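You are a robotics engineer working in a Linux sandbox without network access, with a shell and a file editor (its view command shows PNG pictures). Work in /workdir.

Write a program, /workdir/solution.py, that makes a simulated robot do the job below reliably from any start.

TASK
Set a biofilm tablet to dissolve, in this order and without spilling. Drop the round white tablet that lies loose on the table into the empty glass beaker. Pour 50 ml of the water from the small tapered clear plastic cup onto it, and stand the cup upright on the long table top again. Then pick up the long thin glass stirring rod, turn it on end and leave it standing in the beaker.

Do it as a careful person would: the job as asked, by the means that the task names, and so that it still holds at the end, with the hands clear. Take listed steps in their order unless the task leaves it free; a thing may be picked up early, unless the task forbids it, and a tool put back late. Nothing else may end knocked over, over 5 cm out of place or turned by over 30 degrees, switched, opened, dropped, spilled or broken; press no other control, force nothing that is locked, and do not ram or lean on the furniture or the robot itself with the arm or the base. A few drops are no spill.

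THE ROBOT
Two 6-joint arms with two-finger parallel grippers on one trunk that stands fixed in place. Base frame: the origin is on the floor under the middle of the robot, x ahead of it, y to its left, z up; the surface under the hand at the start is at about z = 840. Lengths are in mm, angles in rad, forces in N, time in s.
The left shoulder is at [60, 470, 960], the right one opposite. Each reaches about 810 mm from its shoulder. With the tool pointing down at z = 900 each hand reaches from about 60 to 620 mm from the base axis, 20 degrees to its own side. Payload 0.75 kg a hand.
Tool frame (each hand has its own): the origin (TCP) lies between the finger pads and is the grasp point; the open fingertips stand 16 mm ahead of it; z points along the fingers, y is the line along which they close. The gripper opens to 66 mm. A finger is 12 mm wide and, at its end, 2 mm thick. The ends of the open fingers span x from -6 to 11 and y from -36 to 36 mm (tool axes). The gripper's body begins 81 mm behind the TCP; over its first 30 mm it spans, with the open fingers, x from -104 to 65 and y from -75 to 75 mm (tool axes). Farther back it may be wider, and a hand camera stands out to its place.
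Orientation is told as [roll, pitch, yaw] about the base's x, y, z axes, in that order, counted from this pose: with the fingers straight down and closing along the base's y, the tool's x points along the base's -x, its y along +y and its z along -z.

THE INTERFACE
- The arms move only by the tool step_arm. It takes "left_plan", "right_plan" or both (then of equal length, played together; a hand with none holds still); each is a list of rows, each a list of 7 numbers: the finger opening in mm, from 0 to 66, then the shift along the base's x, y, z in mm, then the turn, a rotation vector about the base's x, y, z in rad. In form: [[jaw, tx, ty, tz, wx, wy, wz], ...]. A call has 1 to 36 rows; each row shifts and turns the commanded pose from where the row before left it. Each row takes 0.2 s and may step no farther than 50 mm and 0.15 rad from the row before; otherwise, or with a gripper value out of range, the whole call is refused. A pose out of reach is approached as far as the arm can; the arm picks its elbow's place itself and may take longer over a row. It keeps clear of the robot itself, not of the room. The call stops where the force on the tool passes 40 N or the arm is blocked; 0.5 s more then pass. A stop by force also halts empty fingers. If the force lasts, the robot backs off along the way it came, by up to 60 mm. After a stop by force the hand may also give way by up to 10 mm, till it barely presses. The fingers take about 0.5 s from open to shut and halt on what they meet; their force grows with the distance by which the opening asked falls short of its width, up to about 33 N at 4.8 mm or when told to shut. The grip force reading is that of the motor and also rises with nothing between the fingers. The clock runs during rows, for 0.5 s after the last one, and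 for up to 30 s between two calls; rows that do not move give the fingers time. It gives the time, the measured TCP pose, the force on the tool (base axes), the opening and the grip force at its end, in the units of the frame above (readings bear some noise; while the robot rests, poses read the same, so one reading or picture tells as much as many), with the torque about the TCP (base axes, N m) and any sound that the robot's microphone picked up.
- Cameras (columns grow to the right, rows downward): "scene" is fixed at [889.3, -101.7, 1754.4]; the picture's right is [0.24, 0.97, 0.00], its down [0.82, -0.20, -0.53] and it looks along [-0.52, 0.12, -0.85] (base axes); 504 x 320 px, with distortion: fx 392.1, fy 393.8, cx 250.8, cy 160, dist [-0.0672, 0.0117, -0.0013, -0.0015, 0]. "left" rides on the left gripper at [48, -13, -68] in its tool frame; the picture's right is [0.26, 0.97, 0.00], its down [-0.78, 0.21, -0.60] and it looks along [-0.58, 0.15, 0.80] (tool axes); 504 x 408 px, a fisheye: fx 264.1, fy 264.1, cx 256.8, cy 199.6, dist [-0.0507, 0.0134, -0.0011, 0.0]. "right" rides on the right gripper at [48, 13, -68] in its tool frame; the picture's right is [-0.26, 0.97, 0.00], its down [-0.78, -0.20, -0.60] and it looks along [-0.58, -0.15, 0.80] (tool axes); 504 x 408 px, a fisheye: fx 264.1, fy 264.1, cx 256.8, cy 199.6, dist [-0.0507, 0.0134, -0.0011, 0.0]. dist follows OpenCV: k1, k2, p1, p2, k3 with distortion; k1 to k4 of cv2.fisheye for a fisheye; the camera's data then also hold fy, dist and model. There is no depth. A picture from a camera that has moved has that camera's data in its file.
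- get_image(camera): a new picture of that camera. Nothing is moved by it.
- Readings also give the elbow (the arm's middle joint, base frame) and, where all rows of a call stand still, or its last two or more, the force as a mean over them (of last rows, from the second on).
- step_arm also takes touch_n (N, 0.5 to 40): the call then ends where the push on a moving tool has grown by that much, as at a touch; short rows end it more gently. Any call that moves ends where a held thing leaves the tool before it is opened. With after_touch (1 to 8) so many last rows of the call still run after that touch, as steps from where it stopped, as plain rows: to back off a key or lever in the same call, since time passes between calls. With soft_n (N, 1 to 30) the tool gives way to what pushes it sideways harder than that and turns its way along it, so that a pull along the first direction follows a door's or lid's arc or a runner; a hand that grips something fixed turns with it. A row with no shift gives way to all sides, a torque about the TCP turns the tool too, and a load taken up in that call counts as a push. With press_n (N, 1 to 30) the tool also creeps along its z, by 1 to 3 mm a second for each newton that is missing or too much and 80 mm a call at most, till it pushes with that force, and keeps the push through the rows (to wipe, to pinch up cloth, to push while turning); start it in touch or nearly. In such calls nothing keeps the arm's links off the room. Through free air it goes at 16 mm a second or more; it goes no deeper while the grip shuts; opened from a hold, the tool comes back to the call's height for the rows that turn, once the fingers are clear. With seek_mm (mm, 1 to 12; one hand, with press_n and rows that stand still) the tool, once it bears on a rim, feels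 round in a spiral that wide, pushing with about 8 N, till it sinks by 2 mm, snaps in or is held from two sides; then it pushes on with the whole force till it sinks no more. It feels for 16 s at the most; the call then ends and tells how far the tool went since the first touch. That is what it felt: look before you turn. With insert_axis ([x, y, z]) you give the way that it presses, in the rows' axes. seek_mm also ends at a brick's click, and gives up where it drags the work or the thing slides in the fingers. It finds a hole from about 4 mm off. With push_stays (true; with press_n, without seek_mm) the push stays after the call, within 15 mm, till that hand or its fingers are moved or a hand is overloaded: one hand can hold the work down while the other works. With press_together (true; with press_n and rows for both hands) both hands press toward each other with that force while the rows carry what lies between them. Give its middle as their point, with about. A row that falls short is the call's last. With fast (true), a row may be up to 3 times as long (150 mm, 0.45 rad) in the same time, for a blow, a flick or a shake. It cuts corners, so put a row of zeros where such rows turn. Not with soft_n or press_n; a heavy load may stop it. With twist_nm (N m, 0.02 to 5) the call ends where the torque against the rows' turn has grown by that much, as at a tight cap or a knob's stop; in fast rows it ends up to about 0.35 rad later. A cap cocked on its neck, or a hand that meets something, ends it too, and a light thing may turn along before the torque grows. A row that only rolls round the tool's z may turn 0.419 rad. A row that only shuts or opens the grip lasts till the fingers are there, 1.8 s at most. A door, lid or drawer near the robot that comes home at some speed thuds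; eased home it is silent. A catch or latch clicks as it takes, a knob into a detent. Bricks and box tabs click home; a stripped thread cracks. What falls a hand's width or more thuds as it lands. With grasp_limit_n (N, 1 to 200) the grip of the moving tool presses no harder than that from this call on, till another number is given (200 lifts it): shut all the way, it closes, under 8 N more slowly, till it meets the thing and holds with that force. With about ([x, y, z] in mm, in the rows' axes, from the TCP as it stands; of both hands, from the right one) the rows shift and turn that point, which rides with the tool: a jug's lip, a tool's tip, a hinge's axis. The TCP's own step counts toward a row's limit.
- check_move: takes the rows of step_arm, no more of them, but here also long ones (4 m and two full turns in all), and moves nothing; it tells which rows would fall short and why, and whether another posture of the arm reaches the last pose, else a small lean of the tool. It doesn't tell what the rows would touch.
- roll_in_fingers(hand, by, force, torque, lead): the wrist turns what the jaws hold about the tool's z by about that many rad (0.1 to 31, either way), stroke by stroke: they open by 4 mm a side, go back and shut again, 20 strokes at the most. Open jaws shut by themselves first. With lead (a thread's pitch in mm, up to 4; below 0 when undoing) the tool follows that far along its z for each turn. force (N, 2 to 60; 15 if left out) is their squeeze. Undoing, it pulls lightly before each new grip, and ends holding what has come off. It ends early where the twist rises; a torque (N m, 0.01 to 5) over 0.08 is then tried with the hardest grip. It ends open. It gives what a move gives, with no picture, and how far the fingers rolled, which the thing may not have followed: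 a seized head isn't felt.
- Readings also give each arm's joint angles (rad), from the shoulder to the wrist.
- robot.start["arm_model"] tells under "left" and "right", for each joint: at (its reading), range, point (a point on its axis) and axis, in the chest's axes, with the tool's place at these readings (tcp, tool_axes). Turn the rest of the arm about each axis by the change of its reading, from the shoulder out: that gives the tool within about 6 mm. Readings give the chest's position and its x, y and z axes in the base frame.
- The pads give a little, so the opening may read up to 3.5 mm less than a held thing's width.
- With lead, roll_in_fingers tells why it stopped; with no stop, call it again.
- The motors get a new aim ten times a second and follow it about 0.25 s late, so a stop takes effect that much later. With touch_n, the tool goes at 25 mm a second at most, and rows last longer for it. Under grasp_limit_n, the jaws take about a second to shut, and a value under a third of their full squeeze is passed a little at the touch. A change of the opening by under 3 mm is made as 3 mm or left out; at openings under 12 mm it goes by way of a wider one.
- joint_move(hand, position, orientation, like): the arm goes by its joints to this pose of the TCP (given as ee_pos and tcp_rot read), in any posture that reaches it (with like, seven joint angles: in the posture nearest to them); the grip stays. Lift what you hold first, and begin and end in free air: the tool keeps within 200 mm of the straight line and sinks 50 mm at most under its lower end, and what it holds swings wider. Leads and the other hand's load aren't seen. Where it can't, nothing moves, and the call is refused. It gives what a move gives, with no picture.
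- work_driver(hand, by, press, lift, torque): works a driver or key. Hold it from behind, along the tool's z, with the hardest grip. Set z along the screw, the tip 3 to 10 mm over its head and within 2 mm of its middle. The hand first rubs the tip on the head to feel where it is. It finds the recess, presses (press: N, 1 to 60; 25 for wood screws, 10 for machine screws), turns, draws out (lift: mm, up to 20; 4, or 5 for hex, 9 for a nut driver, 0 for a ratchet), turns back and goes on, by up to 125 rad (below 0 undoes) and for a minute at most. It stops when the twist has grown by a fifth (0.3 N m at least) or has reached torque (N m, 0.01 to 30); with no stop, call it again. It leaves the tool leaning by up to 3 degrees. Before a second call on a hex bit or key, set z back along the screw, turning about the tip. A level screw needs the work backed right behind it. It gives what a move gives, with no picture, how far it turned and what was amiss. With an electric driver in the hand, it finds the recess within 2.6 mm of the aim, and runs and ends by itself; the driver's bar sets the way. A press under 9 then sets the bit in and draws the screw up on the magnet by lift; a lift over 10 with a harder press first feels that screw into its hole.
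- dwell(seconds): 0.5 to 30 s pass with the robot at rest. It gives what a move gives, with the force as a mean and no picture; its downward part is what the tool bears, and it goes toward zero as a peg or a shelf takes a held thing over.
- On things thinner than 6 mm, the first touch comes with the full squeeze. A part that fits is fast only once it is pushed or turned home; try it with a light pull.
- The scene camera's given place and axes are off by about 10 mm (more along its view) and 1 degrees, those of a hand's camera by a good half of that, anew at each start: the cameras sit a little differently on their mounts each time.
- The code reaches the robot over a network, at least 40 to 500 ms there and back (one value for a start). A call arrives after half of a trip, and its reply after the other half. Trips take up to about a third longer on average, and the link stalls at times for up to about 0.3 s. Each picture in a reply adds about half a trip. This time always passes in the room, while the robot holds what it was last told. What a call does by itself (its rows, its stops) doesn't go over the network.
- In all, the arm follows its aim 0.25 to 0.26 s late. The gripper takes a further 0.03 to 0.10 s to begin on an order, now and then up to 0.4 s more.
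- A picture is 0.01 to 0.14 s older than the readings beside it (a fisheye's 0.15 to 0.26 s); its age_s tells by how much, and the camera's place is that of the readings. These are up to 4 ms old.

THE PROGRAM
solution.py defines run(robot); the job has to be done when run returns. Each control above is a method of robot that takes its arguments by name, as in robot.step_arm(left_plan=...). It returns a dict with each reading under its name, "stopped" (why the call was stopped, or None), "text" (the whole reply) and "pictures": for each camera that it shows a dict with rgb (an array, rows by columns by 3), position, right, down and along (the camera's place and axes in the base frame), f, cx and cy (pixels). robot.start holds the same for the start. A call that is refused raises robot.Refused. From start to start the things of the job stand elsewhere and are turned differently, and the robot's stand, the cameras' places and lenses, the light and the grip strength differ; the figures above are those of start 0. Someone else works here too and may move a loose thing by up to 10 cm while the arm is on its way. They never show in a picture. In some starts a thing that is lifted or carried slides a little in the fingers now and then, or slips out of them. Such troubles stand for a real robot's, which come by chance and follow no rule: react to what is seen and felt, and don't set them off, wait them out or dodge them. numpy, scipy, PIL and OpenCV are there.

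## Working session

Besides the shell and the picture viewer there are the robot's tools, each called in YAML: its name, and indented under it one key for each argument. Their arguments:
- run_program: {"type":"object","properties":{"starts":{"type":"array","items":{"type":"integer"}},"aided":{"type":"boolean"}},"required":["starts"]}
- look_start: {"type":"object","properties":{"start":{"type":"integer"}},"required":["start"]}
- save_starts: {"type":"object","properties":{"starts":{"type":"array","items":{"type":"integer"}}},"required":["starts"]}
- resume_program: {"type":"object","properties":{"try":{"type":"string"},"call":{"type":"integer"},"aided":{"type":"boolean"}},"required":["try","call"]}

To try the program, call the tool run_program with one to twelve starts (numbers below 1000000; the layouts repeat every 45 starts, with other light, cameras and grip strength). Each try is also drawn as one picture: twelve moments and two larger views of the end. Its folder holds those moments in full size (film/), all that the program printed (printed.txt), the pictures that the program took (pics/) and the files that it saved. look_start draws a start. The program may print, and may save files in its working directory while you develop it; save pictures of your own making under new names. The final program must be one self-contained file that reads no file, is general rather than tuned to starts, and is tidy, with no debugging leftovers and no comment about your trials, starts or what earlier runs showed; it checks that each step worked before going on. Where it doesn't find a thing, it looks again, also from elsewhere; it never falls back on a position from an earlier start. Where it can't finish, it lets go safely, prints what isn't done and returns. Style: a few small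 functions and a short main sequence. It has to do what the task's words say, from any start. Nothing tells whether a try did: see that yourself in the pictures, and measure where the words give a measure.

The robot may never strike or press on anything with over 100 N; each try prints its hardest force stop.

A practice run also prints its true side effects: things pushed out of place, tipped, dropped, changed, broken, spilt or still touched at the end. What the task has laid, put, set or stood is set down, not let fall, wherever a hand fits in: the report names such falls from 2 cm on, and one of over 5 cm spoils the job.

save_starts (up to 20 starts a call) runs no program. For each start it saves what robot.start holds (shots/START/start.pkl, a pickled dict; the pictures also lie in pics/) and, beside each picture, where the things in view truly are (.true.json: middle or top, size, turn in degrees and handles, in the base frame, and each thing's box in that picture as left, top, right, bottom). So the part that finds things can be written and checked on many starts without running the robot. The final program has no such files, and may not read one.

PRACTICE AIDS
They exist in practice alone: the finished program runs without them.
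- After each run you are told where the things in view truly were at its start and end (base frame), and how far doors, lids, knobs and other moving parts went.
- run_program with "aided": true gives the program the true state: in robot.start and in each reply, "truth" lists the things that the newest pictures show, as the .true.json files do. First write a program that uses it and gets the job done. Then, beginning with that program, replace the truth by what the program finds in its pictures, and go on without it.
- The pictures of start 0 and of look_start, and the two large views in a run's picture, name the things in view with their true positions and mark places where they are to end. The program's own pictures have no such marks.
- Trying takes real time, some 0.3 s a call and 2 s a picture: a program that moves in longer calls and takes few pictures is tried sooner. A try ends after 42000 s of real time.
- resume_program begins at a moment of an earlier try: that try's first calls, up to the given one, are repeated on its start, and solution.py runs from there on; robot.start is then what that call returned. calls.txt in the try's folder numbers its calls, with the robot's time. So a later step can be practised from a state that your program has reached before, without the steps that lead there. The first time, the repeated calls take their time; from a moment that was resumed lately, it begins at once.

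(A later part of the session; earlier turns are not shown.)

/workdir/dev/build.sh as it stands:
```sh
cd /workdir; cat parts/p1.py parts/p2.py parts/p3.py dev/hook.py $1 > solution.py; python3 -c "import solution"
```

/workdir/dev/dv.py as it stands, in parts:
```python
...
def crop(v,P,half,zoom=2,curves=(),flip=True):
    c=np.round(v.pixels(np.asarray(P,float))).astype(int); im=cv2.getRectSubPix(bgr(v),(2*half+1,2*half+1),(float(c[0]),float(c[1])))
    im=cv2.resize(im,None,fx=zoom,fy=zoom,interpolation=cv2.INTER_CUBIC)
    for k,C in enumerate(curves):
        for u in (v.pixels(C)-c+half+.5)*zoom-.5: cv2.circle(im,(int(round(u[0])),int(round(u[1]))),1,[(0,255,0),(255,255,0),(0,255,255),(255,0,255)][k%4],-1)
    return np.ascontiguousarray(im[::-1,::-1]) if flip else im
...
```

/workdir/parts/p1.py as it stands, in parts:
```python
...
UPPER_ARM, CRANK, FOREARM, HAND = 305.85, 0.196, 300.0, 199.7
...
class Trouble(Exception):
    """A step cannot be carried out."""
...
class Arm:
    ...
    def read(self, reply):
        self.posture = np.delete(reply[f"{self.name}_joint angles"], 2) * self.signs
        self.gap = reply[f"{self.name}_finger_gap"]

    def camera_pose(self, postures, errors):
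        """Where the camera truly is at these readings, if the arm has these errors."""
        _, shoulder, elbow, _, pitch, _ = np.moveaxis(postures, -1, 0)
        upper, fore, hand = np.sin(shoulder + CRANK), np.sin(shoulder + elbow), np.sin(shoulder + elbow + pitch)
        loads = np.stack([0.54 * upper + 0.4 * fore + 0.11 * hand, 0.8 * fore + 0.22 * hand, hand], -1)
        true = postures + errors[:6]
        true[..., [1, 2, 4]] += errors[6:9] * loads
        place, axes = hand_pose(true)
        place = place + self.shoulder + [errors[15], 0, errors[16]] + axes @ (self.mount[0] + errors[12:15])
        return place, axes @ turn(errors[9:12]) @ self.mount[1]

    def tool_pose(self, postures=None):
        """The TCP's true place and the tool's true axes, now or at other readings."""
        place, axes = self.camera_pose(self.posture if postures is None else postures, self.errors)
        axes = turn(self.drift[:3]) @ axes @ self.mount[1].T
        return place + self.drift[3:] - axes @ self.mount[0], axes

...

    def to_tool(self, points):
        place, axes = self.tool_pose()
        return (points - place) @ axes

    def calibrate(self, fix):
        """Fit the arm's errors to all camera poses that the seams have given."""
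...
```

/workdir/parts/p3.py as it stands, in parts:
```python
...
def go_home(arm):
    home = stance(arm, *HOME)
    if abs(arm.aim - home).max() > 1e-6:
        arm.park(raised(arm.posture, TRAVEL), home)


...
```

```bash
cd /workdir && head -c 29000 parts/p3.py
```

```text
# ---------------------------------------------------------------- looking about

# Waist (inward), radius, height, dip and roll: at rest, and for the looks over half the table.
HOME = (5, 270, 280, 90, 0)
SURVEY = [(10, 270, 270, 90, 10), (55, 440, 250, 90, 55), (45, 550, 220, 70, 20),
          (20, 450, 260, 85, -40), (38, 420, 190, 55, -55), (30, 380, 180, 50, 60)]
# Heights at which the hand clears the standing things, and a rod that stands in the beaker.
TRAVEL, ALOFT = 170.0, 340.0
# Distance short of a thing, height, dip and roll from which the hand looks at it, best first.
LOOKOUTS = [(back, TRAVEL, dip, 0) for back, dip in
            [(20, 75), (40, 62), (60, 52), (80, 45), (130, 42), (180, 40), (240, 40)]]
OVERHEAD = [(back, ALOFT, 35 - back / 12, 160) for back in range(30, 300, 40)]
MOVED = 12.0


def stance(arm, waist, radius, height, dip, roll):
    return from_polar([arm.side * waist * DEG, radius, height + TABLE_Z - SHOULDER_Z, 0, dip * DEG,
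                       arm.side * roll * DEG])


def shifted(posture, back, up):
    """The posture with the TCP that much higher and nearer, or nearer still to keep it easy."""
    waist, radius, height, twist, dip, roll = to_polar(posture)
    easy = np.sqrt(max(EASY_REACH ** 2 - (height + up + HAND * np.sin(dip)) ** 2, 0)) + HAND * np.cos(dip)
    return from_polar([waist, min(radius - back, easy), height + up, twist, dip, roll])


def raised(posture, height):
    """The posture with the TCP at least that high over the table."""
    if posture is None:
        return None
    return shifted(posture, 0, max(height + TABLE_Z - SHOULDER_Z - to_polar(posture)[2], 0))


def strain(*postures):
    """How far the postures stretch the elbow past what is easy; endless if one is out of reach."""
    return max(np.inf if posture is None else max(EASY_ELBOW - posture[2], 0) for posture in postures)


def go_home(arm):
    home = stance(arm, *HOME)
    if abs(arm.aim - home).max() > 1e-6:
        arm.park(raised(arm.posture, TRAVEL), home)


def find(views, thing, area=WORK_AREA):
    """A round thing's foot, or the rod's two ends, and the score of the match."""
    if thing is ROD:
        return find_rod(views, area)
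    return max((find_round(view, thing, area) for view in views), key=lambda match: match[1])


def middle(place):
    return np.atleast_2d(place).mean(0)


def note(arm, thing, place):
    """Remember a place; the other arm keeps its own reckoning of it while that agrees."""
    arm.places[thing] = place
    if norm(middle(arm.other.places.get(thing, np.zeros(3))) - middle(place)) > 30:
        arm.other.places[thing] = place


def forget(arm, thing):
    del arm.places[thing], arm.other.places[thing]


def survey(arms, *things, height=TRAVEL):
    """Where one of the things has no known place, look over the table for all that lack one."""
    if all(thing in arms[0].places for thing in things):
        return
    for arm in arms:
        go_home(arm.other)
        for look in SURVEY:
            arm.go(raised(stance(arm, *look), height))
            arm.look()
        arm.overview = arm.views
        go_home(arm)
    for thing in {TABLET, BEAKER, CUP, ROD} - set(arms[0].places):
        matches = [(*find(arm.overview, thing), arm) for arm in arms]
        for place, score, arm in sorted(matches, key=lambda match: match[1]):
            if score > thing.match:
                note(arm, thing, place)
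    for thing in set(things) - set(arms[0].places):
        raise Trouble(f"the {thing.name} is nowhere to be seen")


def spot(arm, thing):
    """How far the newest picture shows a thing off its last place; endless if it is not seen."""
    last = middle(arm.places[thing])
    place, score = find(arm.views[-1:], thing, around(last, 240 if thing is ROD else 125))
    if score < thing.match and thing is not ROD:
        near = find(arm.views[-1:], thing, around(last, 8))
        place, score = near if near[1] > 0.65 * score else (place, score)
    off = norm(middle(place) - last)
    if score < (thing.rematch if off < MOVED else thing.match):
        return np.inf
    note(arm, thing, place)
    return off


def look_at(arm, thing, aside, lookouts):
    """Take a picture of a thing's place from the best lookout that the arm reaches with ease."""
    go_home(arm.other)
    out = arm.outward(arm.places[thing])
    place = arm.places[thing] + aside * np.cross(Z, out)
    arm.go(min((arm.solve(place - back * out + height * Z, dip * DEG, arm.side * roll * DEG)
                for back, height, dip, roll in lookouts), key=strain))
    arm.look()


def locate(arm, thing, asides=(0, 0, 90, -90), lookouts=LOOKOUTS):
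    """Go and see exactly where a thing is; if it is not found from any side, forget its place."""
    for aside in asides:
        look_at(arm, thing, aside, lookouts)
        if spot(arm, thing) < 30:
            return
    forget(arm, thing)
    raise Trouble(f"the {thing.name} is gone from its place")


def nearest(arms, thing):
    return min(arms, key=lambda arm: norm(arm.places[thing] - arm.shoulder))


# ---------------------------------------------------------------- taking and bringing

# What a hand holds, the opening it was gripped at, and the place and posture for setting it down.
Load = namedtuple("Load", "thing gap place posture")


def gripper_balls(arm, gap):
    """Balls that cover the gripper: x, y, z in the tool frame, and radius."""
    finger = np.array([[2, 2, 8, 6], [3, 5, -8, 9], [5, 8, -26, 14], [8, 9, -50, 20]]) + [0, gap / 2, 0, 0]
    rail = [[0, y, -97, 24] for y in (-55, -28, 0, 28, 55)]
    body = [[42, 0, -98, 26], [-75, 0, -135, 38], [-30, 0, -140, 42], [0, 0, -200, 42]]
    return np.r_[finger, finger * [1, -1, 1, 1], rail, body, [[*arm.mount[0] - 5 * Z, 20]]]


def clearance(arm, postures, gap, things):
    """The least room, up to 20 mm, that the gripper leaves to the table and to standing things."""
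    if any(posture is None for posture in postures):
        return -np.inf
    balls = gripper_balls(arm, gap)
    centres = np.array([arm.to_room(balls[:, :3], posture) for posture in postures])
    room = [np.where(balls[:, 2] < -40, centres[..., 2] - TABLE_Z, np.inf)]
    for thing in set(things) & set(arm.places):
        way = centres - arm.places[thing]
        beyond = [norm(way[..., :2], axis=-1) - thing.top - 2, way[..., 2] - thing.height - 2]
        room.append(norm(np.maximum(beyond, 0), axis=0))
    return min((np.array(room) - balls[:, 3]).min(), 20)


def choose(arms, options, *things):
    """Pick the best arm, let it see where the things are, and pick its best way anew."""
    def best(candidates):
        ways = [(worth, arm, way) for arm in candidates for worth, way in options(arm)]
        if not ways:
            forget(arms[0], BEAKER)
            raise Trouble("no way to the beaker is within reach and free")
        return max(ways, key=lambda way: way[0])[1:]

    arm, _ = best(arms)
    for thing in things:
        locate(arm, thing)
    return best([arm])


def close_in(arm, thing, jaw, aim, heights):
    """Come down to a thing by stations, aiming anew from a picture at each; give the pictures."""
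    arm.grip(jaw)
    arm.go(raised(aim(heights[0]), TRAVEL))
    for height in heights:
        arm.go(aim(height), speed=80)
        arm.look()
        off = spot(arm, thing)
        if off == np.inf:
            forget(arm, thing)
        neighbours = {BEAKER, CUP} & set(arm.places) - {thing}
        if off > MOVED or any(MOVED < spot(arm, other) < np.inf for other in neighbours):
            raise Trouble(f"things are not where they were around the {thing.name}")
    return arm.views[-len(heights):]


def take(arm, thing, posture, width, force):
    """Grip the thing at this posture and lift it."""
    arm.go(posture, speed=50)
    arm.go(posture, speed=40)
    arm.grip(0, force)
    if abs(arm.gap - width) > 4.5:
        raise Trouble(f"the fingers missed the {thing.name}")
    arm.load = Load(thing, arm.gap, arm.places[thing], posture)
    forget(arm, thing)
    carry(arm, raised(posture, TRAVEL), 70)


def holds(arm):
    return arm.load is not None and arm.gap > arm.load.gap / 2


def carry(arm, posture, speed):
    arm.go(posture, speed=speed)
    if not holds(arm):
        raise Trouble(f"the {arm.load.thing.name} has slipped out of the fingers")


def bring(arm, aims, speed, lookouts=LOOKOUTS):
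    """Look past the load at the beaker, carry the load over it and ease it down to its goal.

    If the beaker's rim is missing there, back off and look whether it has been moved."""
    for again in (False, True, True):
        before = arm.places[BEAKER]
        locate(arm, BEAKER, arm.side * np.array([95, 95, -70]), lookouts)
        above, goal = aims()
        carry(arm, above, speed)
        carry(arm, goal, 45)
        arm.settle(goal)
        arm.look()
        place = arm.places[BEAKER]
        if fit_rim(arm.views[-1], BEAKER, place)[1] > 0.33 or (again and norm(place - before) < MOVED):
            return
        carry(arm, above, 45)
    raise Trouble("the beaker does not stay in its place")


def let_go(arm, by=25):
    """Open the fingers and draw them back along their length."""
    arm.grip(min(arm.gap + by, OPEN))
    arm.load, dip = None, to_polar(arm.posture)[4]
    arm.go(shifted(arm.posture, 80 * np.cos(dip), 80 * np.sin(dip)), speed=60)


def set_down(arm):
    """Carry the load to its place on the table, set it down gently and let go."""
    thing, _, place, down = arm.load
    arm.go(raised(arm.posture, TRAVEL), raised(down, TRAVEL), speed=100)
    arm.go(shifted(down, 0, 15), speed=70)
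    arm.go(down, speed=25)
    arm.settle(down)
    note(arm, thing, place)
    let_go(arm)


def withdraw(arm):
    """Set down what the hand still holds, open it and go home."""
    if holds(arm):
        arm.park(raised(arm.posture, ALOFT if arm.load.thing is ROD else TRAVEL), speed=70)
        set_down(arm)
    if arm.jaw == 0:
        let_go(arm)
    go_home(arm)
    if arm.jaw < OPEN:
        arm.grip(OPEN)


# ---------------------------------------------------------------- the tablet

TIPS = np.array([1.5, 0, 8.0])
TABLET_GRIP = 14.0


def tips_over(arm, thing, height, dip, roll=0.0):
    return arm.solve(arm.places[thing] + height * Z, dip, roll, TIPS)


def over_beaker(arm, dip):
    """Postures with the held tablet above the beaker and at its rim."""
    return [tips_over(arm, BEAKER, BEAKER.height + over, dip) for over in (42, 11)]


def tablet_options(arm):
    """Dip and roll with which the arm takes the tablet, the dip at the beaker, and their worth."""
    drops = {dip: over_beaker(arm, dip) for dip in np.arange(90, 10, -5) * DEG}
    drops = {dip: strain(*way) for dip, way in drops.items() if clearance(arm, way, OPEN, [CUP]) > 2}
    leans = [(90, roll) for roll in range(-90, 91, 15)] + [(dip, 0) for dip in range(85, 30, -5)]
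    for dip, roll in np.array(leans) * DEG:
        postures = [tips_over(arm, TABLET, height, dip, roll) for height in (TABLET_GRIP, 45, 90)]
        room = clearance(arm, [*postures, raised(postures[0], 130)], OPEN, (BEAKER, CUP))
        for drop_dip, stretch in drops.items():
            if room > 2 and -DEG < dip - drop_dip < 47 * DEG:
                awkward = abs(roll) / 2 + 25 * (dip - drop_dip) + 100 * max(stretch, strain(*postures))
                yield room + 3 * dip - awkward, (dip, roll, drop_dip)


def tablet_in_beaker(arm):
    """Whether something white lies on the beaker's floor."""
    locate(arm, BEAKER)
    view, face = arm.views[-1], arm.places[BEAKER] + lattice(*[range(-16, 17, 2)] * 2, [TABLET.height])
    return np.mean((view.at(view.pale, face) > 0.75) & (view.at(view.light[..., 0], face) > -0.45)) > 0.25


def drop_tablet(arms):
    """True if the tablet lies in the beaker; else make one try at it."""
    survey(arms, BEAKER)
    if tablet_in_beaker(nearest(arms, BEAKER)):
        return True
    survey(arms, TABLET)
    arm, (dip, roll, drop_dip) = choose(arms, tablet_options, BEAKER, TABLET)
    close_in(arm, TABLET, OPEN, lambda height: tips_over(arm, TABLET, height, dip, roll), (90, 45))
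    take(arm, TABLET, tips_over(arm, TABLET, TABLET_GRIP, dip, roll), 2 * TABLET.top + 1, 20)
    bring(arm, lambda: over_beaker(arm, drop_dip), 70)
    let_go(arm, 10)


# ---------------------------------------------------------------- the water

PADS = np.array([1.5, 0, 3.0])
CUP_GRIP, POUR_HEIGHT = 44.0, 150.0
# Dips of the fingers that hold the cup, best first; the lower ones reach farther.
POUR_DIPS = np.array([40, 35, 45, 30, 26]) * DEG
# Water stands a little over the lip before it runs, so the cup is tipped this much farther.
OVERTIP = 5.6 * DEG
ROLL = np.eye(6)[5]


def tilt_keeping(ml):
    return brentq(lambda tilt: ml_below(CUP_LIP, tilt) - np.clip(ml, 4, 130), 0, 90 * DEG)


def up_in_tool(dip, roll=0.0):
    return np.array([-np.cos(dip) * np.cos(roll), np.cos(dip) * np.sin(roll), -np.sin(dip)])


def beside_cup(arm, place, dip, lift=0.0):
    """The posture for gripping a cup at this place, or a higher one, farther back, that looks into it."""
    back, dip = min(lift * 1.25, 70), dip + max(POUR_DIPS[0] - dip, 0) * min(lift / 40, 1)
    return arm.solve(place - back * arm.outward(place) + (CUP_GRIP + lift) * Z, dip, 0, PADS)


def roll_for(arm, tilt, dip):
    """The wrist roll that tips the held cup so far."""
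    return -arm.side * np.arccos(np.clip((np.cos(tilt) - np.sin(dip) ** 2) / np.cos(dip) ** 2, -1, 1))


def pour_posture(arm, tilt, dip):
    """The posture that tips the held cup so far, its lip a little short of the beaker's middle."""
    roll = roll_for(arm, tilt, dip)
    axis, up = up_in_tool(dip), up_in_tool(dip, roll)
    lip = PADS + (CUP_LIP - CUP_GRIP) * axis + cup_bore(CUP_LIP) * unit(axis * (up @ axis) - up)
    aim = lip + 12 * unit(axis - up * (up @ axis))
    return arm.solve(arm.places[BEAKER] + POUR_HEIGHT * Z, dip, roll, aim - up * (up @ (aim - PADS)))


def cup_room(arm, place, dip):
    return clearance(arm, [beside_cup(arm, place, dip, lift) for lift in (0, 20, 40, 70)], OPEN, [BEAKER])


def pour_options(arm, place=None):
    """Dips with which the arm takes the cup and pours from it; their worth is below 0 at a stretch."""
    place = arm.places[CUP] if place is None else place
    for rank, dip in enumerate(POUR_DIPS):
        room = cup_room(arm, place, dip)
        stretch = strain(beside_cup(arm, place, dip), pour_posture(arm, 70 * DEG, dip))
        if room > 3 and stretch < np.inf:
            yield min(room, 10) - rank - 150 * stretch, dip


def gauge_cup(arm, dip):
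    """Come up to the cup, ready to grip it, and tell how many millilitres it holds."""
    views = close_in(arm, CUP, OPEN, lambda lift: beside_cup(arm, arm.places[CUP], dip, lift), (70, 40))
    return water_in_cup([level_scores(view, fit_rim(view, CUP, arm.places[CUP])[0]) for view in views])


def take_cup(arm, dip):
    take(arm, CUP, beside_cup(arm, arm.places[CUP], dip), 2 * cup_bore(CUP_GRIP), 10)


def is_bare(arm, place):
    """Whether the table is free all round a place."""
    rod = np.linspace(*arm.places.get(ROD, np.zeros((2, 3))), 25)
    points = place + lattice(*[range(-50, 51, 2)] * 2, [0]).reshape(51, 51, 3)
    haze, seen = cv2.split(table_mosaic(arm.overview, points))
    return (norm(rod - place, axis=1).min() > 70 and norm(arm.places[BEAKER] - place) > 130
            and seen.all() and cv2.blur(haze, (7, 7)).max() < 0.3)


def hand_cup_over(giver):
    """Stand the cup where the other arm can take it and pour from it."""
    locate(giver, BEAKER)
    locate(giver, CUP)
    spots = lattice(range(300, 541, 40), range(-160, 161, 40), [TABLE_Z])
    for place, dip in product(sorted(spots, key=lambda spot: norm(spot - [400, 0, TABLE_Z])), POUR_DIPS):
        if (is_bare(giver, place) and min(cup_room(giver, at, dip) for at in (giver.places[CUP], place)) > 3
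                and any(pour_options(giver.other, place))):
            gauge_cup(giver, dip)
            take_cup(giver, dip)
            giver.load = giver.load._replace(place=place, posture=beside_cup(giver, place, dip))
            return set_down(giver)
    raise Trouble("the cup cannot be brought to the beaker")


def tip_cup(arm, dip, content, keep):
    """Pour by rolling the wrist alone, in two seconds.

    Slower water would run down the cup's wall, faster water would toss the tablet about."""
    brim, peak = tilt_keeping(content), tilt_keeping(keep) + OVERTIP
    ready, running, last = roll_for(arm, np.array([brim - 12 * DEG, brim + 2 * DEG, peak]), dip)

    def poised():
        posture = pour_posture(arm, peak, dip)
        return (None, None) if posture is None else (posture * (1 - ROLL), posture + (ready - last) * ROLL)

    bring(arm, poised, 70, LOOKOUTS[3:])
    back = np.linspace(last, ready, max(3, int(abs(last - ready) / 0.4) + 1) + 1)
    rolls = np.r_[(ready + running) / 2, np.linspace(running, last, 10), [last] * 4, back]
    arm.send(arm.aim + np.outer(rolls - ready, ROLL))
    carry(arm, arm.posture * (1 - ROLL), 100)


def pour_water(arms, gauged):
    """True if the cup stands and holds a dose less than at first; else make one try at it."""
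    survey(arms, BEAKER, CUP)
    near = nearest(arms, BEAKER)
    if not any(pour_options(near)) and all(worth < 0 for worth, _ in pour_options(near.other)):
        return hand_cup_over(near.other)
    arm, dip = choose(arms, pour_options, BEAKER, CUP)
    gauged.append(gauge_cup(arm, dip))
    keep = max(gauged[0] - DOSE_ML, 0)
    if gauged[-1] < keep + 4:
        print(f"Poured {gauged[0] - gauged[-1]:.0f} ml.")
        return True
    take_cup(arm, dip)
    tip_cup(arm, dip, gauged[-1], keep)
    set_down(arm)


# ---------------------------------------------------------------- the rod

PINCH = np.array([6.5, 0, 16.0])
ROD_JAW = 32.0
# Toward which side the rod's foot lies, how far from it the grip is, and how the fingers lean
# toward the foot and across the rod.
RodGrip = namedtuple("RodGrip", "toward reach pitch tilt")


def over_rod(arm, grip, height):
    top, foot = sorted(arm.places[ROD], key=lambda end: end @ grip.toward)
    way = unit(foot - top)
    place, out = foot - grip.reach * way, arm.outward(middle(arm.places[ROD]))
    axes = turn(way * grip.tilt) @ turn(np.cross(way, Z) * grip.pitch) @ np.c_[-way, np.cross(Z, way), -Z]
    roll = np.arctan2(np.cross(way, out)[2], way @ out)
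    return arm.solve(place + height * Z, np.arccos(axes[:, 2] @ out), roll, PINCH, axes)


def rod_on_end(arm, grip, dip, roll):
    """Postures with the rod's foot above the beaker, and on the tablet with the rod near the rim."""
    up = np.array([np.cos(grip.pitch), 0, -np.sin(grip.pitch)])
    foot = PINCH + ROD.top * up_in_tool(90 * DEG - grip.pitch) - grip.reach * up
    above = arm.solve(arm.places[BEAKER] + 125 * Z, dip, roll, foot)
    if above is None:
        return None, None
    lean = arm.tool_pose(above)[1] @ up * [1, 1, 0]
    return above, arm.solve(arm.places[BEAKER] + 22 * Z + 16 * unit(lean) - 74 * lean, dip, roll, foot)


def rod_options(arm):
    """Ways to take the rod and to hold it on end in the beaker, and their worth."""
    along = unit(np.diff(arm.places[ROD], axis=0)[0])
    pitches, tilts = np.array([12, 0, 25, 35]) * DEG, np.array([0, 15, -15]) * DEG
    for grip in map(RodGrip._make, product((along, -along), (185, 160), pitches, tilts)):
        postures = [over_rod(arm, grip, height) for height in (0, 40, 130)]
        room = clearance(arm, postures, ROD_JAW, (BEAKER, CUP))
        if room < 3:
            continue
        awkward = (10 * abs(grip.pitch - pitches[0]) + 25 * abs(grip.tilt) + 0.1 * (185 - grip.reach)
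                   + 4 * abs(postures[0][3]) + 60 * strain(*postures))
        for lean, roll in lattice((0, 8, 16), (172, -172, 164)) * DEG:
            hold = (grip, grip.pitch - lean, arm.side * roll)
            held = rod_on_end(arm, *hold)
            least = min(room, clearance(arm, held, OPEN, (BEAKER, CUP)))
            if least > 3:
                yield least - awkward - 20 * np.hypot(lean, np.pi - abs(roll)) - 60 * strain(*held), hold
                if strain(*held) == 0:
                    break


def leaning_rod_score(views, place):
    """How clearly some straight hazy line, seen from its side, rises out of the beaker."""
    angle, lean, skew = lattice(range(0, 360, 3), range(0, 46, 3), range(-18, 19, 6)).T[..., None] * DEG
    up = heading(angle + skew) * np.sin(lean)[..., None] + Z * np.cos(lean)[..., None]
    points = place + 29 * heading(angle) + BEAKER.height * Z + up * np.arange(15, 140, 6.0)[:, None]
    total = seen = 0
    for view in views:
        across = np.cross(up, unit(view.place - points))
        sides = np.maximum(*(view.at(view.haze, points + off * unit(across)) for off in (-8, 8)))
        side_on = np.minimum(norm(across, axis=-1) / 0.55, 1) ** 2
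        weight = side_on * (sides < 0.17) * view.at(view.clear, points)
        total += (np.clip((view.at(view.haze, points) - sides) / 0.05, -1, 1) * weight).sum(1)
        seen += weight.sum(1)
    return (total / (seen + 10)).max()


def rod_in_beaker(arm):
    """Whether two or more looks from high above show the rod standing in the beaker."""
    for count, aside in enumerate((-50, 50, -130, 0, 130), 1):
        look_at(arm, BEAKER, aside, OVERHEAD)
        if count > 1 and leaning_rod_score(arm.views[-count:], arm.places[BEAKER]) > 0.55:
            return True
    return False


def put_rod_in(arms):
    arm, hold = choose(arms, rod_options, BEAKER)
    close_in(arm, ROD, ROD_JAW, lambda height: over_rod(arm, hold[0], height), (130, 65))
    take(arm, ROD, over_rod(arm, hold[0], -3), 2 * ROD.top - 1, 25)
    bring(arm, lambda: rod_on_end(arm, *hold), 140)
    let_go(arm, OPEN)
    arm.go(raised(arm.posture, ALOFT), raised(shifted(arm.posture, 140, 0), ALOFT), speed=100)
    go_home(arm)


def stand_rod(arms):
    """Make one try if the rod lies on the table; True if it then stands in the beaker."""
    survey(arms, BEAKER, height=ALOFT)
    with suppress(Trouble):
        survey(arms, ROD, height=ALOFT)
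    if ROD in arms[0].places:
        put_rod_in(arms)
    return rod_in_beaker(nearest(arms, BEAKER))


# ---------------------------------------------------------------- the job

ATTEMPTS = 10


def achieve(step, arms):
    """Repeat a step, each time from empty hands at rest, until it sees its work done."""
    for _ in range(ATTEMPTS):
        try:
            for arm in arms:
                withdraw(arm)
            if step(arms):
                return True
        except (Trouble, arms[0].robot.Refused) as trouble:
            print(f"Trouble: {trouble}.")
    return False


def run(robot):
    arms = left, right = Arm(robot, "left"), Arm(robot, "right")
    left.other, right.other = right, left
    steps = [("drop the tablet into the beaker", drop_tablet),
             ("pour 50 ml of water and stand the cup back", partial(pour_water, gauged=[])),
             ("stand the rod in the beaker", stand_rod)]
    while steps and achieve(steps[0][1], arms):
        del steps[0]
    undone = [name for name, _ in steps]
    if not achieve(lambda _: True, arms):
        undone.append("take the hands away")
    print(f"Not done: {'; '.join(undone)}." if undone else "Done.")
```

```bash
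cd /workdir && tail -c +29001 parts/p3.py
```

```text
(no output)
```

```bash
cd /workdir && python3 - <<'EOF'
import re
p='parts/p1.py'; s=open(p).read()
old="""        upper, fore, hand = np.sin(shoulder + CRANK), np.sin(shoulder + elbow), np.sin(shoulder + elbow + pitch)
"""
new="""        upper, fore, hand = np.sin([shoulder + CRANK, shoulder + elbow, shoulder + elbow + pitch])
"""
assert old in s
open(p,'w').write(s.replace(old,new))
p='parts/p3.py'; s=open(p).read()
old="""        arm.overview = arm.views
        go_home(arm)
"""
new="""        arm.overview = arm.views
        go_home(arm)
        if not arm.fixes:
            raise Trouble(f"the {arm.name} camera does not find its bearings")
"""
assert old in s
open(p,'w').write(s.replace(old,new))
EOF
cat parts/p1.py parts/p2.py parts/p3.py > solution.py
python3 - <<'EOF'
import ast,re,collections
src=open('/workdir/solution.py').read()
t=ast.parse(src)
defs=[]
for n in ast.walk(t):
    if isinstance(n,(ast.FunctionDef,ast.ClassDef)): defs.append(n.name)
    if isinstance(n,(ast.Import,ast.ImportFrom)): defs+= [a.asname or a.name for a in n.names]
for n in t.body:
    if isinstance(n,ast.Assign):
        for x in ast.walk(n.targets[0]):
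            if isinstance(x,ast.Name): defs.append(x.id)
for d in defs:
    if len(re.findall(r'\b'+d+r'\b',src))<2: print('unused',d)
# unused locals / args
for f in ast.walk(t):
    if isinstance(f,ast.FunctionDef):
        st={x.id for x in ast.walk(f) if isinstance(x,ast.Name) and isinstance(x.ctx,ast.Store)}|{a.arg for a in f.args.args}
        ld={x.id for x in ast.walk(f) if isinstance(x,ast.Name) and isinstance(x.ctx,(ast.Load,ast.Del))}
        u=st-ld-{'_'}
        if u: print(f.name,u)
print(max(map(len,src.splitlines())), len(src.splitlines()))
for w in ('open(','truth','imwrite','pickle','debug','trial','start '):
    print(w,[l.strip() for l in src.splitlines() if w in l])
EOF
python3 -c "import solution; print('ok')"; md5sum solution.py; ls runs | tail -3
```

```text
unused to_tool
110 1194
open( []
truth []
imwrite []
pickle []
debug []
trial ['trials = posture + np.r_[np.zeros((1, 6)), 1e-4 * np.eye(6)]', 'places, turns = self.tool_pose(trials)', 'misses = np.c_[places + turns @ point - target, turn_between(turns, axes), trials[:, 3]] * weights']
start  []
ok
c4cfcc7e6ab9a9463ab85a5b4c7921fd  solution.py
051_start114
051_start134
051_start174
```

```bash
cd /workdir && python3 - <<'EOF'
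p='parts/p1.py'; s=open(p).read()
old="""    def to_tool(self, points):
        place, axes = self.tool_pose()
        return (points - place) @ axes

"""
assert old in s
s=s.replace(old,"")
s=s.replace("trials = posture +","probes = posture +").replace("self.tool_pose(trials)","self.tool_pose(probes)").replace("trials[:, 3]","probes[:, 3]")
open(p,'w').write(s)
EOF
cat parts/p1.py parts/p2.py parts/p3.py > solution.py; grep -n "to_tool\|trial" solution.py; python3 -c "import solution; print('ok')"; md5sum solution.py; cp solution.py dev/final_candidate_1.py
python3 - <<'EOF'
run=[0,1,2,3,5,6,8,9,13,14,16,20,24,25,27,28,30,35,42,43,44,56,60,64,75,77,80,100,102,104,106,107,108,110,111,112,113,114,116,118,119,120,121,123,124,126,127,128,129,130,131,134,135,136,138,139,140,141,142,143,153,174]
import collections
c=collections.Counter(r%45 for r in run)
print(sorted((c[i],i) for i in range(45)))
EOF
```

```text
ok
2691ec3958c48553c6586d0a260c994b  solution.py
[(1, 2), (1, 4), (1, 7), (1, 9), (1, 10), (1, 11), (1, 12), (1, 13), (1, 15), (1, 17), (1, 19), (1, 21), (1, 22), (1, 23), (1, 25), (1, 26), (1, 27), (1, 29), (1, 31), (1, 32), (1, 33), (1, 34), (1, 36), (1, 37), (1, 38), (1, 40), (1, 41), (1, 42), (1, 43), (2, 0), (2, 1), (2, 3), (2, 5), (2, 6), (2, 8), (2, 14), (2, 16), (2, 18), (2, 20), (2, 24), (2, 28), (2, 35), (2, 39), (2, 44), (3, 30)]
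```

run_program:
  starts: [227,234,238,250,252,267]

```text
start 227: the program ran to its end; ended at 643 s after 243 calls; force stops 0; side effects: none; picture: runs/052_start227/film.png
truly, at the start (base frame, mm): pool tablet middle [287.0, 109.0, 850.0], turned -71.0 degrees; lab beaker middle [554.0, -50.0, 887.0], turned 115.0 degrees; dosing cup middle [442.0, 266.0, 874.0], turned -172.0 degrees; patio table top [590.0, -200.0, 840.0], turned -90.0 degrees; stirring rod middle [356.0, -146.0, 843.0], turned -66.0 degrees; sample cell middle [550.0, -366.0, 872.0], turned -90.0 degrees; sample cell middle [562.0, -404.0, 872.0], turned -90.0 degrees
truly, at the end (base frame, mm): lab beaker middle [553.0, -49.0, 887.0], turned 115.0 degrees; dosing cup middle [445.0, 265.0, 874.0], turned -164.0 degrees; patio table top [590.0, -200.0, 840.0], turned -90.0 degrees; stirring rod middle [508.0, -65.0, 960.0], turned -157.0 degrees; grout brush middle [314.0, -609.0, 848.0], turned -90.0 degrees; sample cell middle [550.0, -366.0, 872.0], turned -90.0 degrees; sample cell middle [562.0, -404.0, 872.0], turned -90.0 degrees; sample cell middle [574.0, -442.0, 872.0], turned -90.0 degrees; power key middle [560.0, -632.0, 878.0], slid to -0.0 (shut 0.0, open 2.0); zero key middle [560.0, -660.0, 878.0], slid to -0.0 (shut 0.0, open 2.0); biofilm spray trigger middle [560.0, -773.0, 1065.0], turned to -0.0 degrees (shut 0.0, open 20.0); read key middle [560.0, -688.0, 878.0], slid to -0.0 (shut 0.0, open 2.0); turbidity meter middle [610.0, -660.0, 858.0], turned -90.0 degrees; meter hood middle [657.0, -660.0, 904.0], turned to -0.0 degrees (shut 0.0, open 105.0)
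truly, parts that move: power key slides from 0 (shut) to 2 (open) mm: -0 at the start, -0 to -0 on the way, -0 at the end; zero key slides from 0 (shut) to 2 (open) mm: -0 at the start, -0 to -0 on the way, -0 at the end; biofilm spray trigger turns from 0 (shut) to 20 (open) degrees: -0 at the start, -0 to -0 on the way, -0 at the end; read key slides from 0 (shut) to 2 (open) mm: -0 at the start, -0 to -0 on the way, -0 at the end; meter hood turns from 0 (shut) to 105 (open) degrees: -0 at the start, -0 to -0 on the way, -0 at the end
Trouble: the right arm stopped: stopped in row 9 (right hand): the held thing left the tool; the commanded pose is now the measured one.
Trouble: the right arm stopped: stopped in row 7 (right hand): the held thing left the tool; the commanded pose is now the measured one.
Poured 49 ml.
Done.

start 234: the program ran to its end; ended at 489 s after 186 calls; force stops 0; side effects: none; picture: runs/052_start234/film.png
truly, at the start (base frame, mm): pool tablet middle [494.0, 169.0, 850.0], turned 12.0 degrees; lab beaker middle [527.0, 40.0, 887.0], turned 160.0 degrees; dosing cup middle [471.0, 299.0, 874.0], turned 144.0 degrees; patio table top [640.0, -250.0, 840.0], turned -90.0 degrees; stirring rod middle [425.0, -175.0, 843.0], turned -148.0 degrees
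truly, at the end (base frame, mm): lab beaker middle [524.0, 43.0, 887.0], turned 160.0 degrees; dosing cup middle [480.0, 298.0, 874.0], turned 148.0 degrees; patio table top [640.0, -250.0, 840.0], turned -90.0 degrees; stirring rod middle [492.0, 80.0, 959.0], turned 130.0 degrees; grout brush middle [364.0, -659.0, 848.0], turned -90.0 degrees; sample cell middle [624.0, -337.0, 872.0], turned -90.0 degrees; sample cell middle [612.0, -299.0, 872.0], turned -90.0 degrees; sample cell middle [600.0, -261.0, 872.0], turned -90.0 degrees; power key middle [610.0, -682.0, 878.0], slid to -0.0 (shut 0.0, open 2.0)
truly, parts that move: power key slides from 0 (shut) to 2 (open) mm: -0 at the start, -0 to -0 on the way, -0 at the end
Trouble: the left arm stopped: stopped in row 14 (left hand): the held thing left the tool; the commanded pose is now the measured one.
Poured 48 ml.
Done.

start 238: the program ran to its end; ended at 416 s after 159 calls; force stops 0; side effects: none; picture: runs/052_start238/film.png
truly, at the start (base frame, mm): pool tablet middle [416.0, 34.0, 850.0], turned 102.0 degrees; lab beaker middle [606.0, 14.0, 887.0], turned 41.0 degrees; dosing cup middle [478.0, 280.0, 874.0], turned -173.0 degrees; patio table top [590.0, -400.0, 840.0], turned -90.0 degrees; stirring rod middle [350.0, -140.0, 843.0], turned -117.0 degrees; sample cell middle [550.0, -333.0, 872.0], turned -90.0 degrees
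truly, at the end (base frame, mm): lab beaker middle [607.0, 12.0, 887.0], turned 40.0 degrees; dosing cup middle [477.0, 278.0, 874.0], turned -173.0 degrees; patio table top [590.0, -400.0, 840.0], turned -90.0 degrees; stirring rod middle [643.0, -22.0, 962.0], turned -41.0 degrees; sample cell middle [562.0, -371.0, 872.0], turned -90.0 degrees; sample cell middle [574.0, -409.0, 872.0], turned -90.0 degrees; sample cell middle [550.0, -333.0, 872.0], turned -90.0 degrees; grout brush middle [314.0, -809.0, 848.0], turned -90.0 degrees
Trouble: things are not where they were around the tablet.
Poured 48 ml.
Done.

start 250: the program ran to its end; ended at 466 s after 195 calls; force stops 0; side effects: none; picture: runs/052_start250/film.png
truly, at the start (base frame, mm): pool tablet middle [414.0, 193.0, 850.0], turned -141.0 degrees; lab beaker middle [537.0, 191.0, 887.0], turned 74.0 degrees; dosing cup middle [415.0, 366.0, 874.0], turned -26.0 degrees; patio table top [590.0, -300.0, 840.0], turned -90.0 degrees; stirring rod middle [536.0, -19.0, 843.0], turned -40.0 degrees; grout brush middle [314.0, -709.0, 848.0], turned -90.0 degrees; sample cell middle [574.0, -292.0, 872.0], turned -90.0 degrees; sample cell middle [562.0, -254.0, 872.0], turned -90.0 degrees
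truly, at the end (base frame, mm): lab beaker middle [538.0, 193.0, 887.0], turned 74.0 degrees; dosing cup middle [400.0, 363.0, 874.0], turned -32.0 degrees; patio table top [590.0, -300.0, 840.0], turned -90.0 degrees; stirring rod middle [561.0, 236.0, 960.0], turned -125.0 degrees; grout brush middle [314.0, -709.0, 848.0], turned -90.0 degrees; sample cell middle [574.0, -292.0, 872.0], turned -90.0 degrees; sample cell middle [562.0, -254.0, 872.0], turned -90.0 degrees; sample cell middle [550.0, -216.0, 872.0], turned -90.0 degrees; power key middle [560.0, -732.0, 878.0], slid to -0.0 (shut 0.0, open 2.0)
truly, parts that move: power key slides from 0 (shut) to 2 (open) mm: -0 at the start, -0 to -0 on the way, -0 at the end
Trouble: things are not where they were around the tablet.
Trouble: things are not where they were around the cup.
Poured 53 ml.
Done.

start 252: the program ran to its end; ended at 447 s after 168 calls; force stops 0; side effects: none; picture: runs/052_start252/film.png
truly, at the start (base frame, mm): pool tablet middle [468.0, 172.0, 850.0], turned -124.0 degrees; lab beaker middle [540.0, -75.0, 887.0], turned -34.0 degrees; dosing cup middle [600.0, 181.0, 874.0], turned 154.0 degrees; patio table top [640.0, -350.0, 840.0], turned -90.0 degrees; stirring rod middle [418.0, -283.0, 843.0], turned 4.0 degrees
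truly, at the end (base frame, mm): lab beaker middle [540.0, -76.0, 887.0], turned -34.0 degrees; dosing cup middle [384.0, -5.0, 874.0], turned 126.0 degrees; patio table top [640.0, -350.0, 840.0], turned -90.0 degrees; stirring rod middle [501.0, -48.0, 958.0], turned 140.0 degrees; sample cell middle [600.0, -359.0, 872.0], turned -90.0 degrees; sample cell middle [612.0, -397.0, 872.0], turned -90.0 degrees; sample cell middle [624.0, -435.0, 872.0], turned -90.0 degrees; grout brush middle [364.0, -759.0, 848.0], turned -90.0 degrees
Poured 50 ml.
Done.

start 267: the program ran to its end; ended at 359 s after 140 calls; force stops 0; side effects: none; picture: runs/052_start267/film.png
truly, at the start (base frame, mm): pool tablet middle [362.0, 313.0, 850.0], turned -56.0 degrees; lab beaker middle [468.0, 118.0, 887.0], turned 168.0 degrees; dosing cup middle [582.0, 253.0, 874.0], turned -83.0 degrees; patio table top [590.0, -250.0, 840.0], turned -90.0 degrees; stirring rod middle [497.0, 51.0, 843.0], turned -1.0 degrees; sample cell middle [550.0, -178.0, 872.0], turned -90.0 degrees; sample cell middle [562.0, -216.0, 872.0], turned -90.0 degrees; sample cell middle [574.0, -254.0, 872.0], turned -90.0 degrees
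truly, at the end (base frame, mm): lab beaker middle [468.0, 118.0, 887.0], turned 168.0 degrees; dosing cup middle [581.0, 254.0, 874.0], turned -83.0 degrees; patio table top [590.0, -250.0, 840.0], turned -90.0 degrees; stirring rod middle [426.0, 132.0, 956.0], turned -17.0 degrees; grout brush middle [314.0, -659.0, 848.0], turned -90.0 degrees; sample cell middle [574.0, -254.0, 872.0], turned -90.0 degrees; power key middle [560.0, -682.0, 878.0], slid to -0.0 (shut 0.0, open 2.0); sample cell middle [562.0, -216.0, 872.0], turned -90.0 degrees; zero key middle [560.0, -710.0, 878.0], slid to -0.0 (shut 0.0, open 2.0); sample cell middle [550.0, -178.0, 872.0], turned -90.0 degrees; read key middle [560.0, -738.0, 878.0], slid to -0.0 (shut 0.0, open 2.0); biofilm spray trigger middle [560.0, -823.0, 1065.0], turned to -0.0 degrees (shut 0.0, open 20.0)
truly, parts that move: biofilm spray trigger turns from 0 (shut) to 20 (open) degrees: -0 at the start, -0 to -0 on the way, -0 at the end; power key slides from 0 (shut) to 2 (open) mm: -0 at the start, -0 to -0 on the way, -0 at the end; zero key slides from 0 (shut) to 2 (open) mm: -0 at the start, -0 to -0 on the way, -0 at the end; read key slides from 0 (shut) to 2 (open) mm: -0 at the start, -0 to -0 on the way, -0 at the end
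Poured 53 ml.
Done.
```

View /workdir/runs/052_start227/film.png

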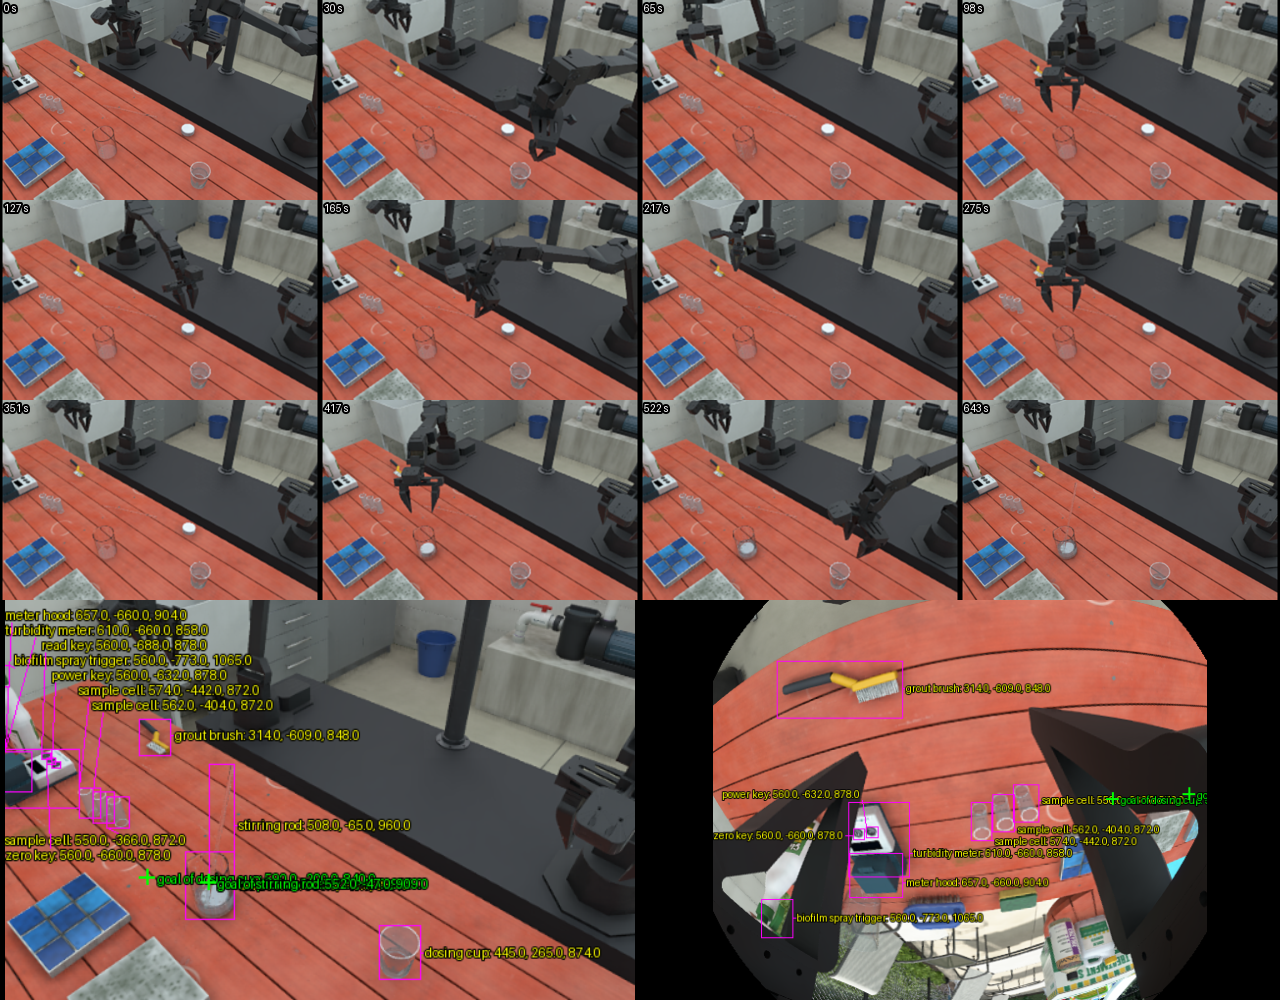

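View /workdir/runs/052_start234/film.png

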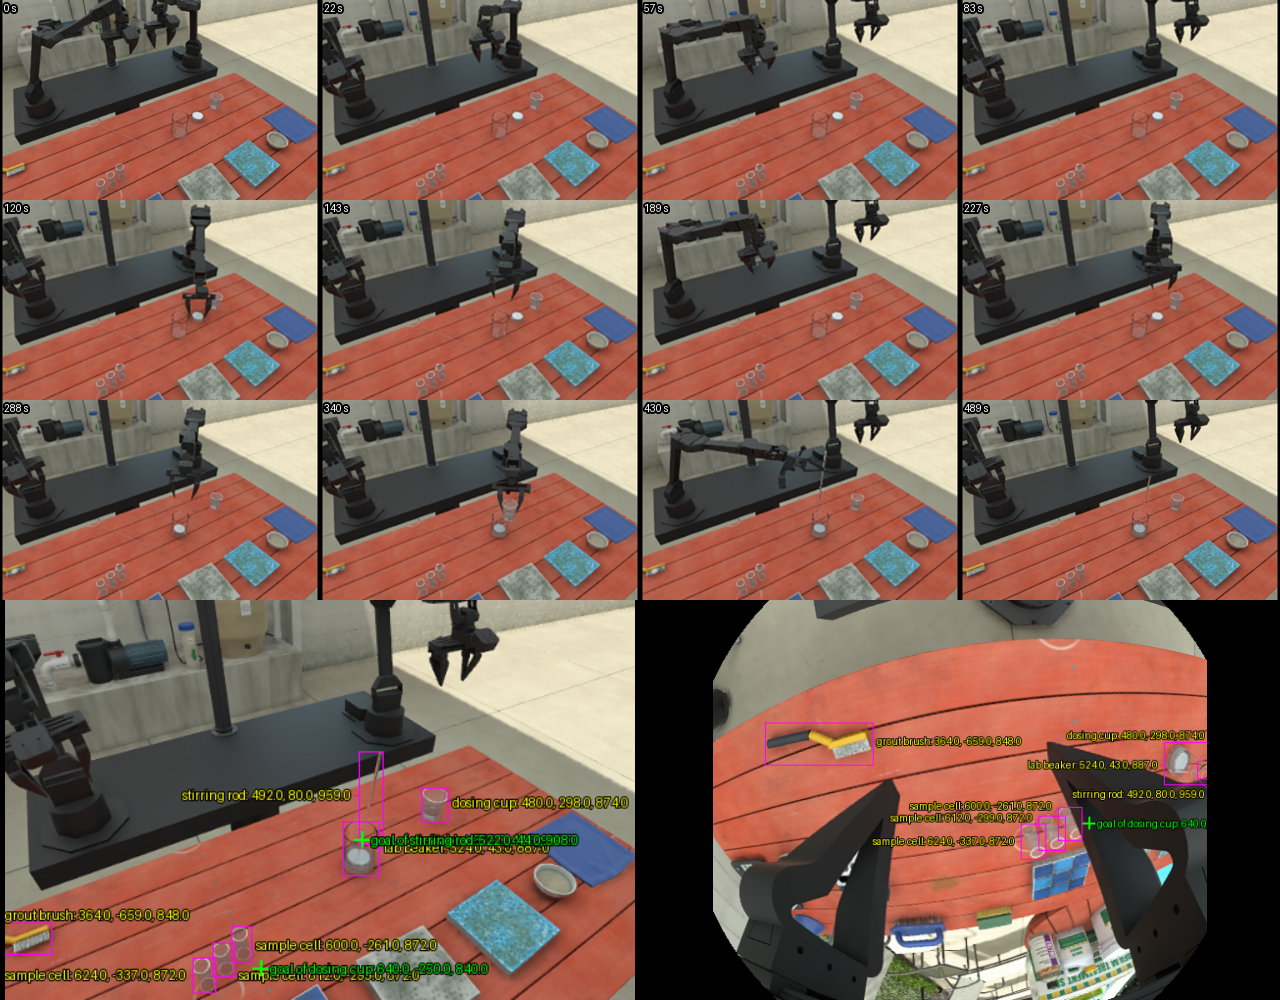

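```bash
cd /workdir && md5sum solution.py dev/final_candidate_1.py && ls runs/052_start227 && grep -n -i "left the tool\|thud" runs/052_start227/calls.txt runs/052_start234/calls.txt | cut -c1-300; head -5 runs/052_start227/calls.txt | cut -c1-300
```

```text
2691ec3958c48553c6586d0a260c994b  solution.py
2691ec3958c48553c6586d0a260c994b  dev/final_candidate_1.py
calls.txt
film
film.png
pics
printed.txt
solution.py
1 5.8 s step_arm
2 6.7 s joint_move
3 11.8 s step_arm
4 12.7 s joint_move
5 14.9 s step_arm
```

```bash
cd /workdir && mkdir -p v && rm -f v/*.png && python3 - <<'EOF'
from PIL import Image
ims=[Image.open(f'runs/052_start{s}/film.png').crop((0,600,636,1000)) for s in (238,250,252,267)]
o=Image.new('RGB',(1272,800))
for i,m in enumerate(ims): o.paste(m,((i%2)*636,(i//2)*400))
o.save('v/ends052.png')
EOF
```

```text
(no output)
```

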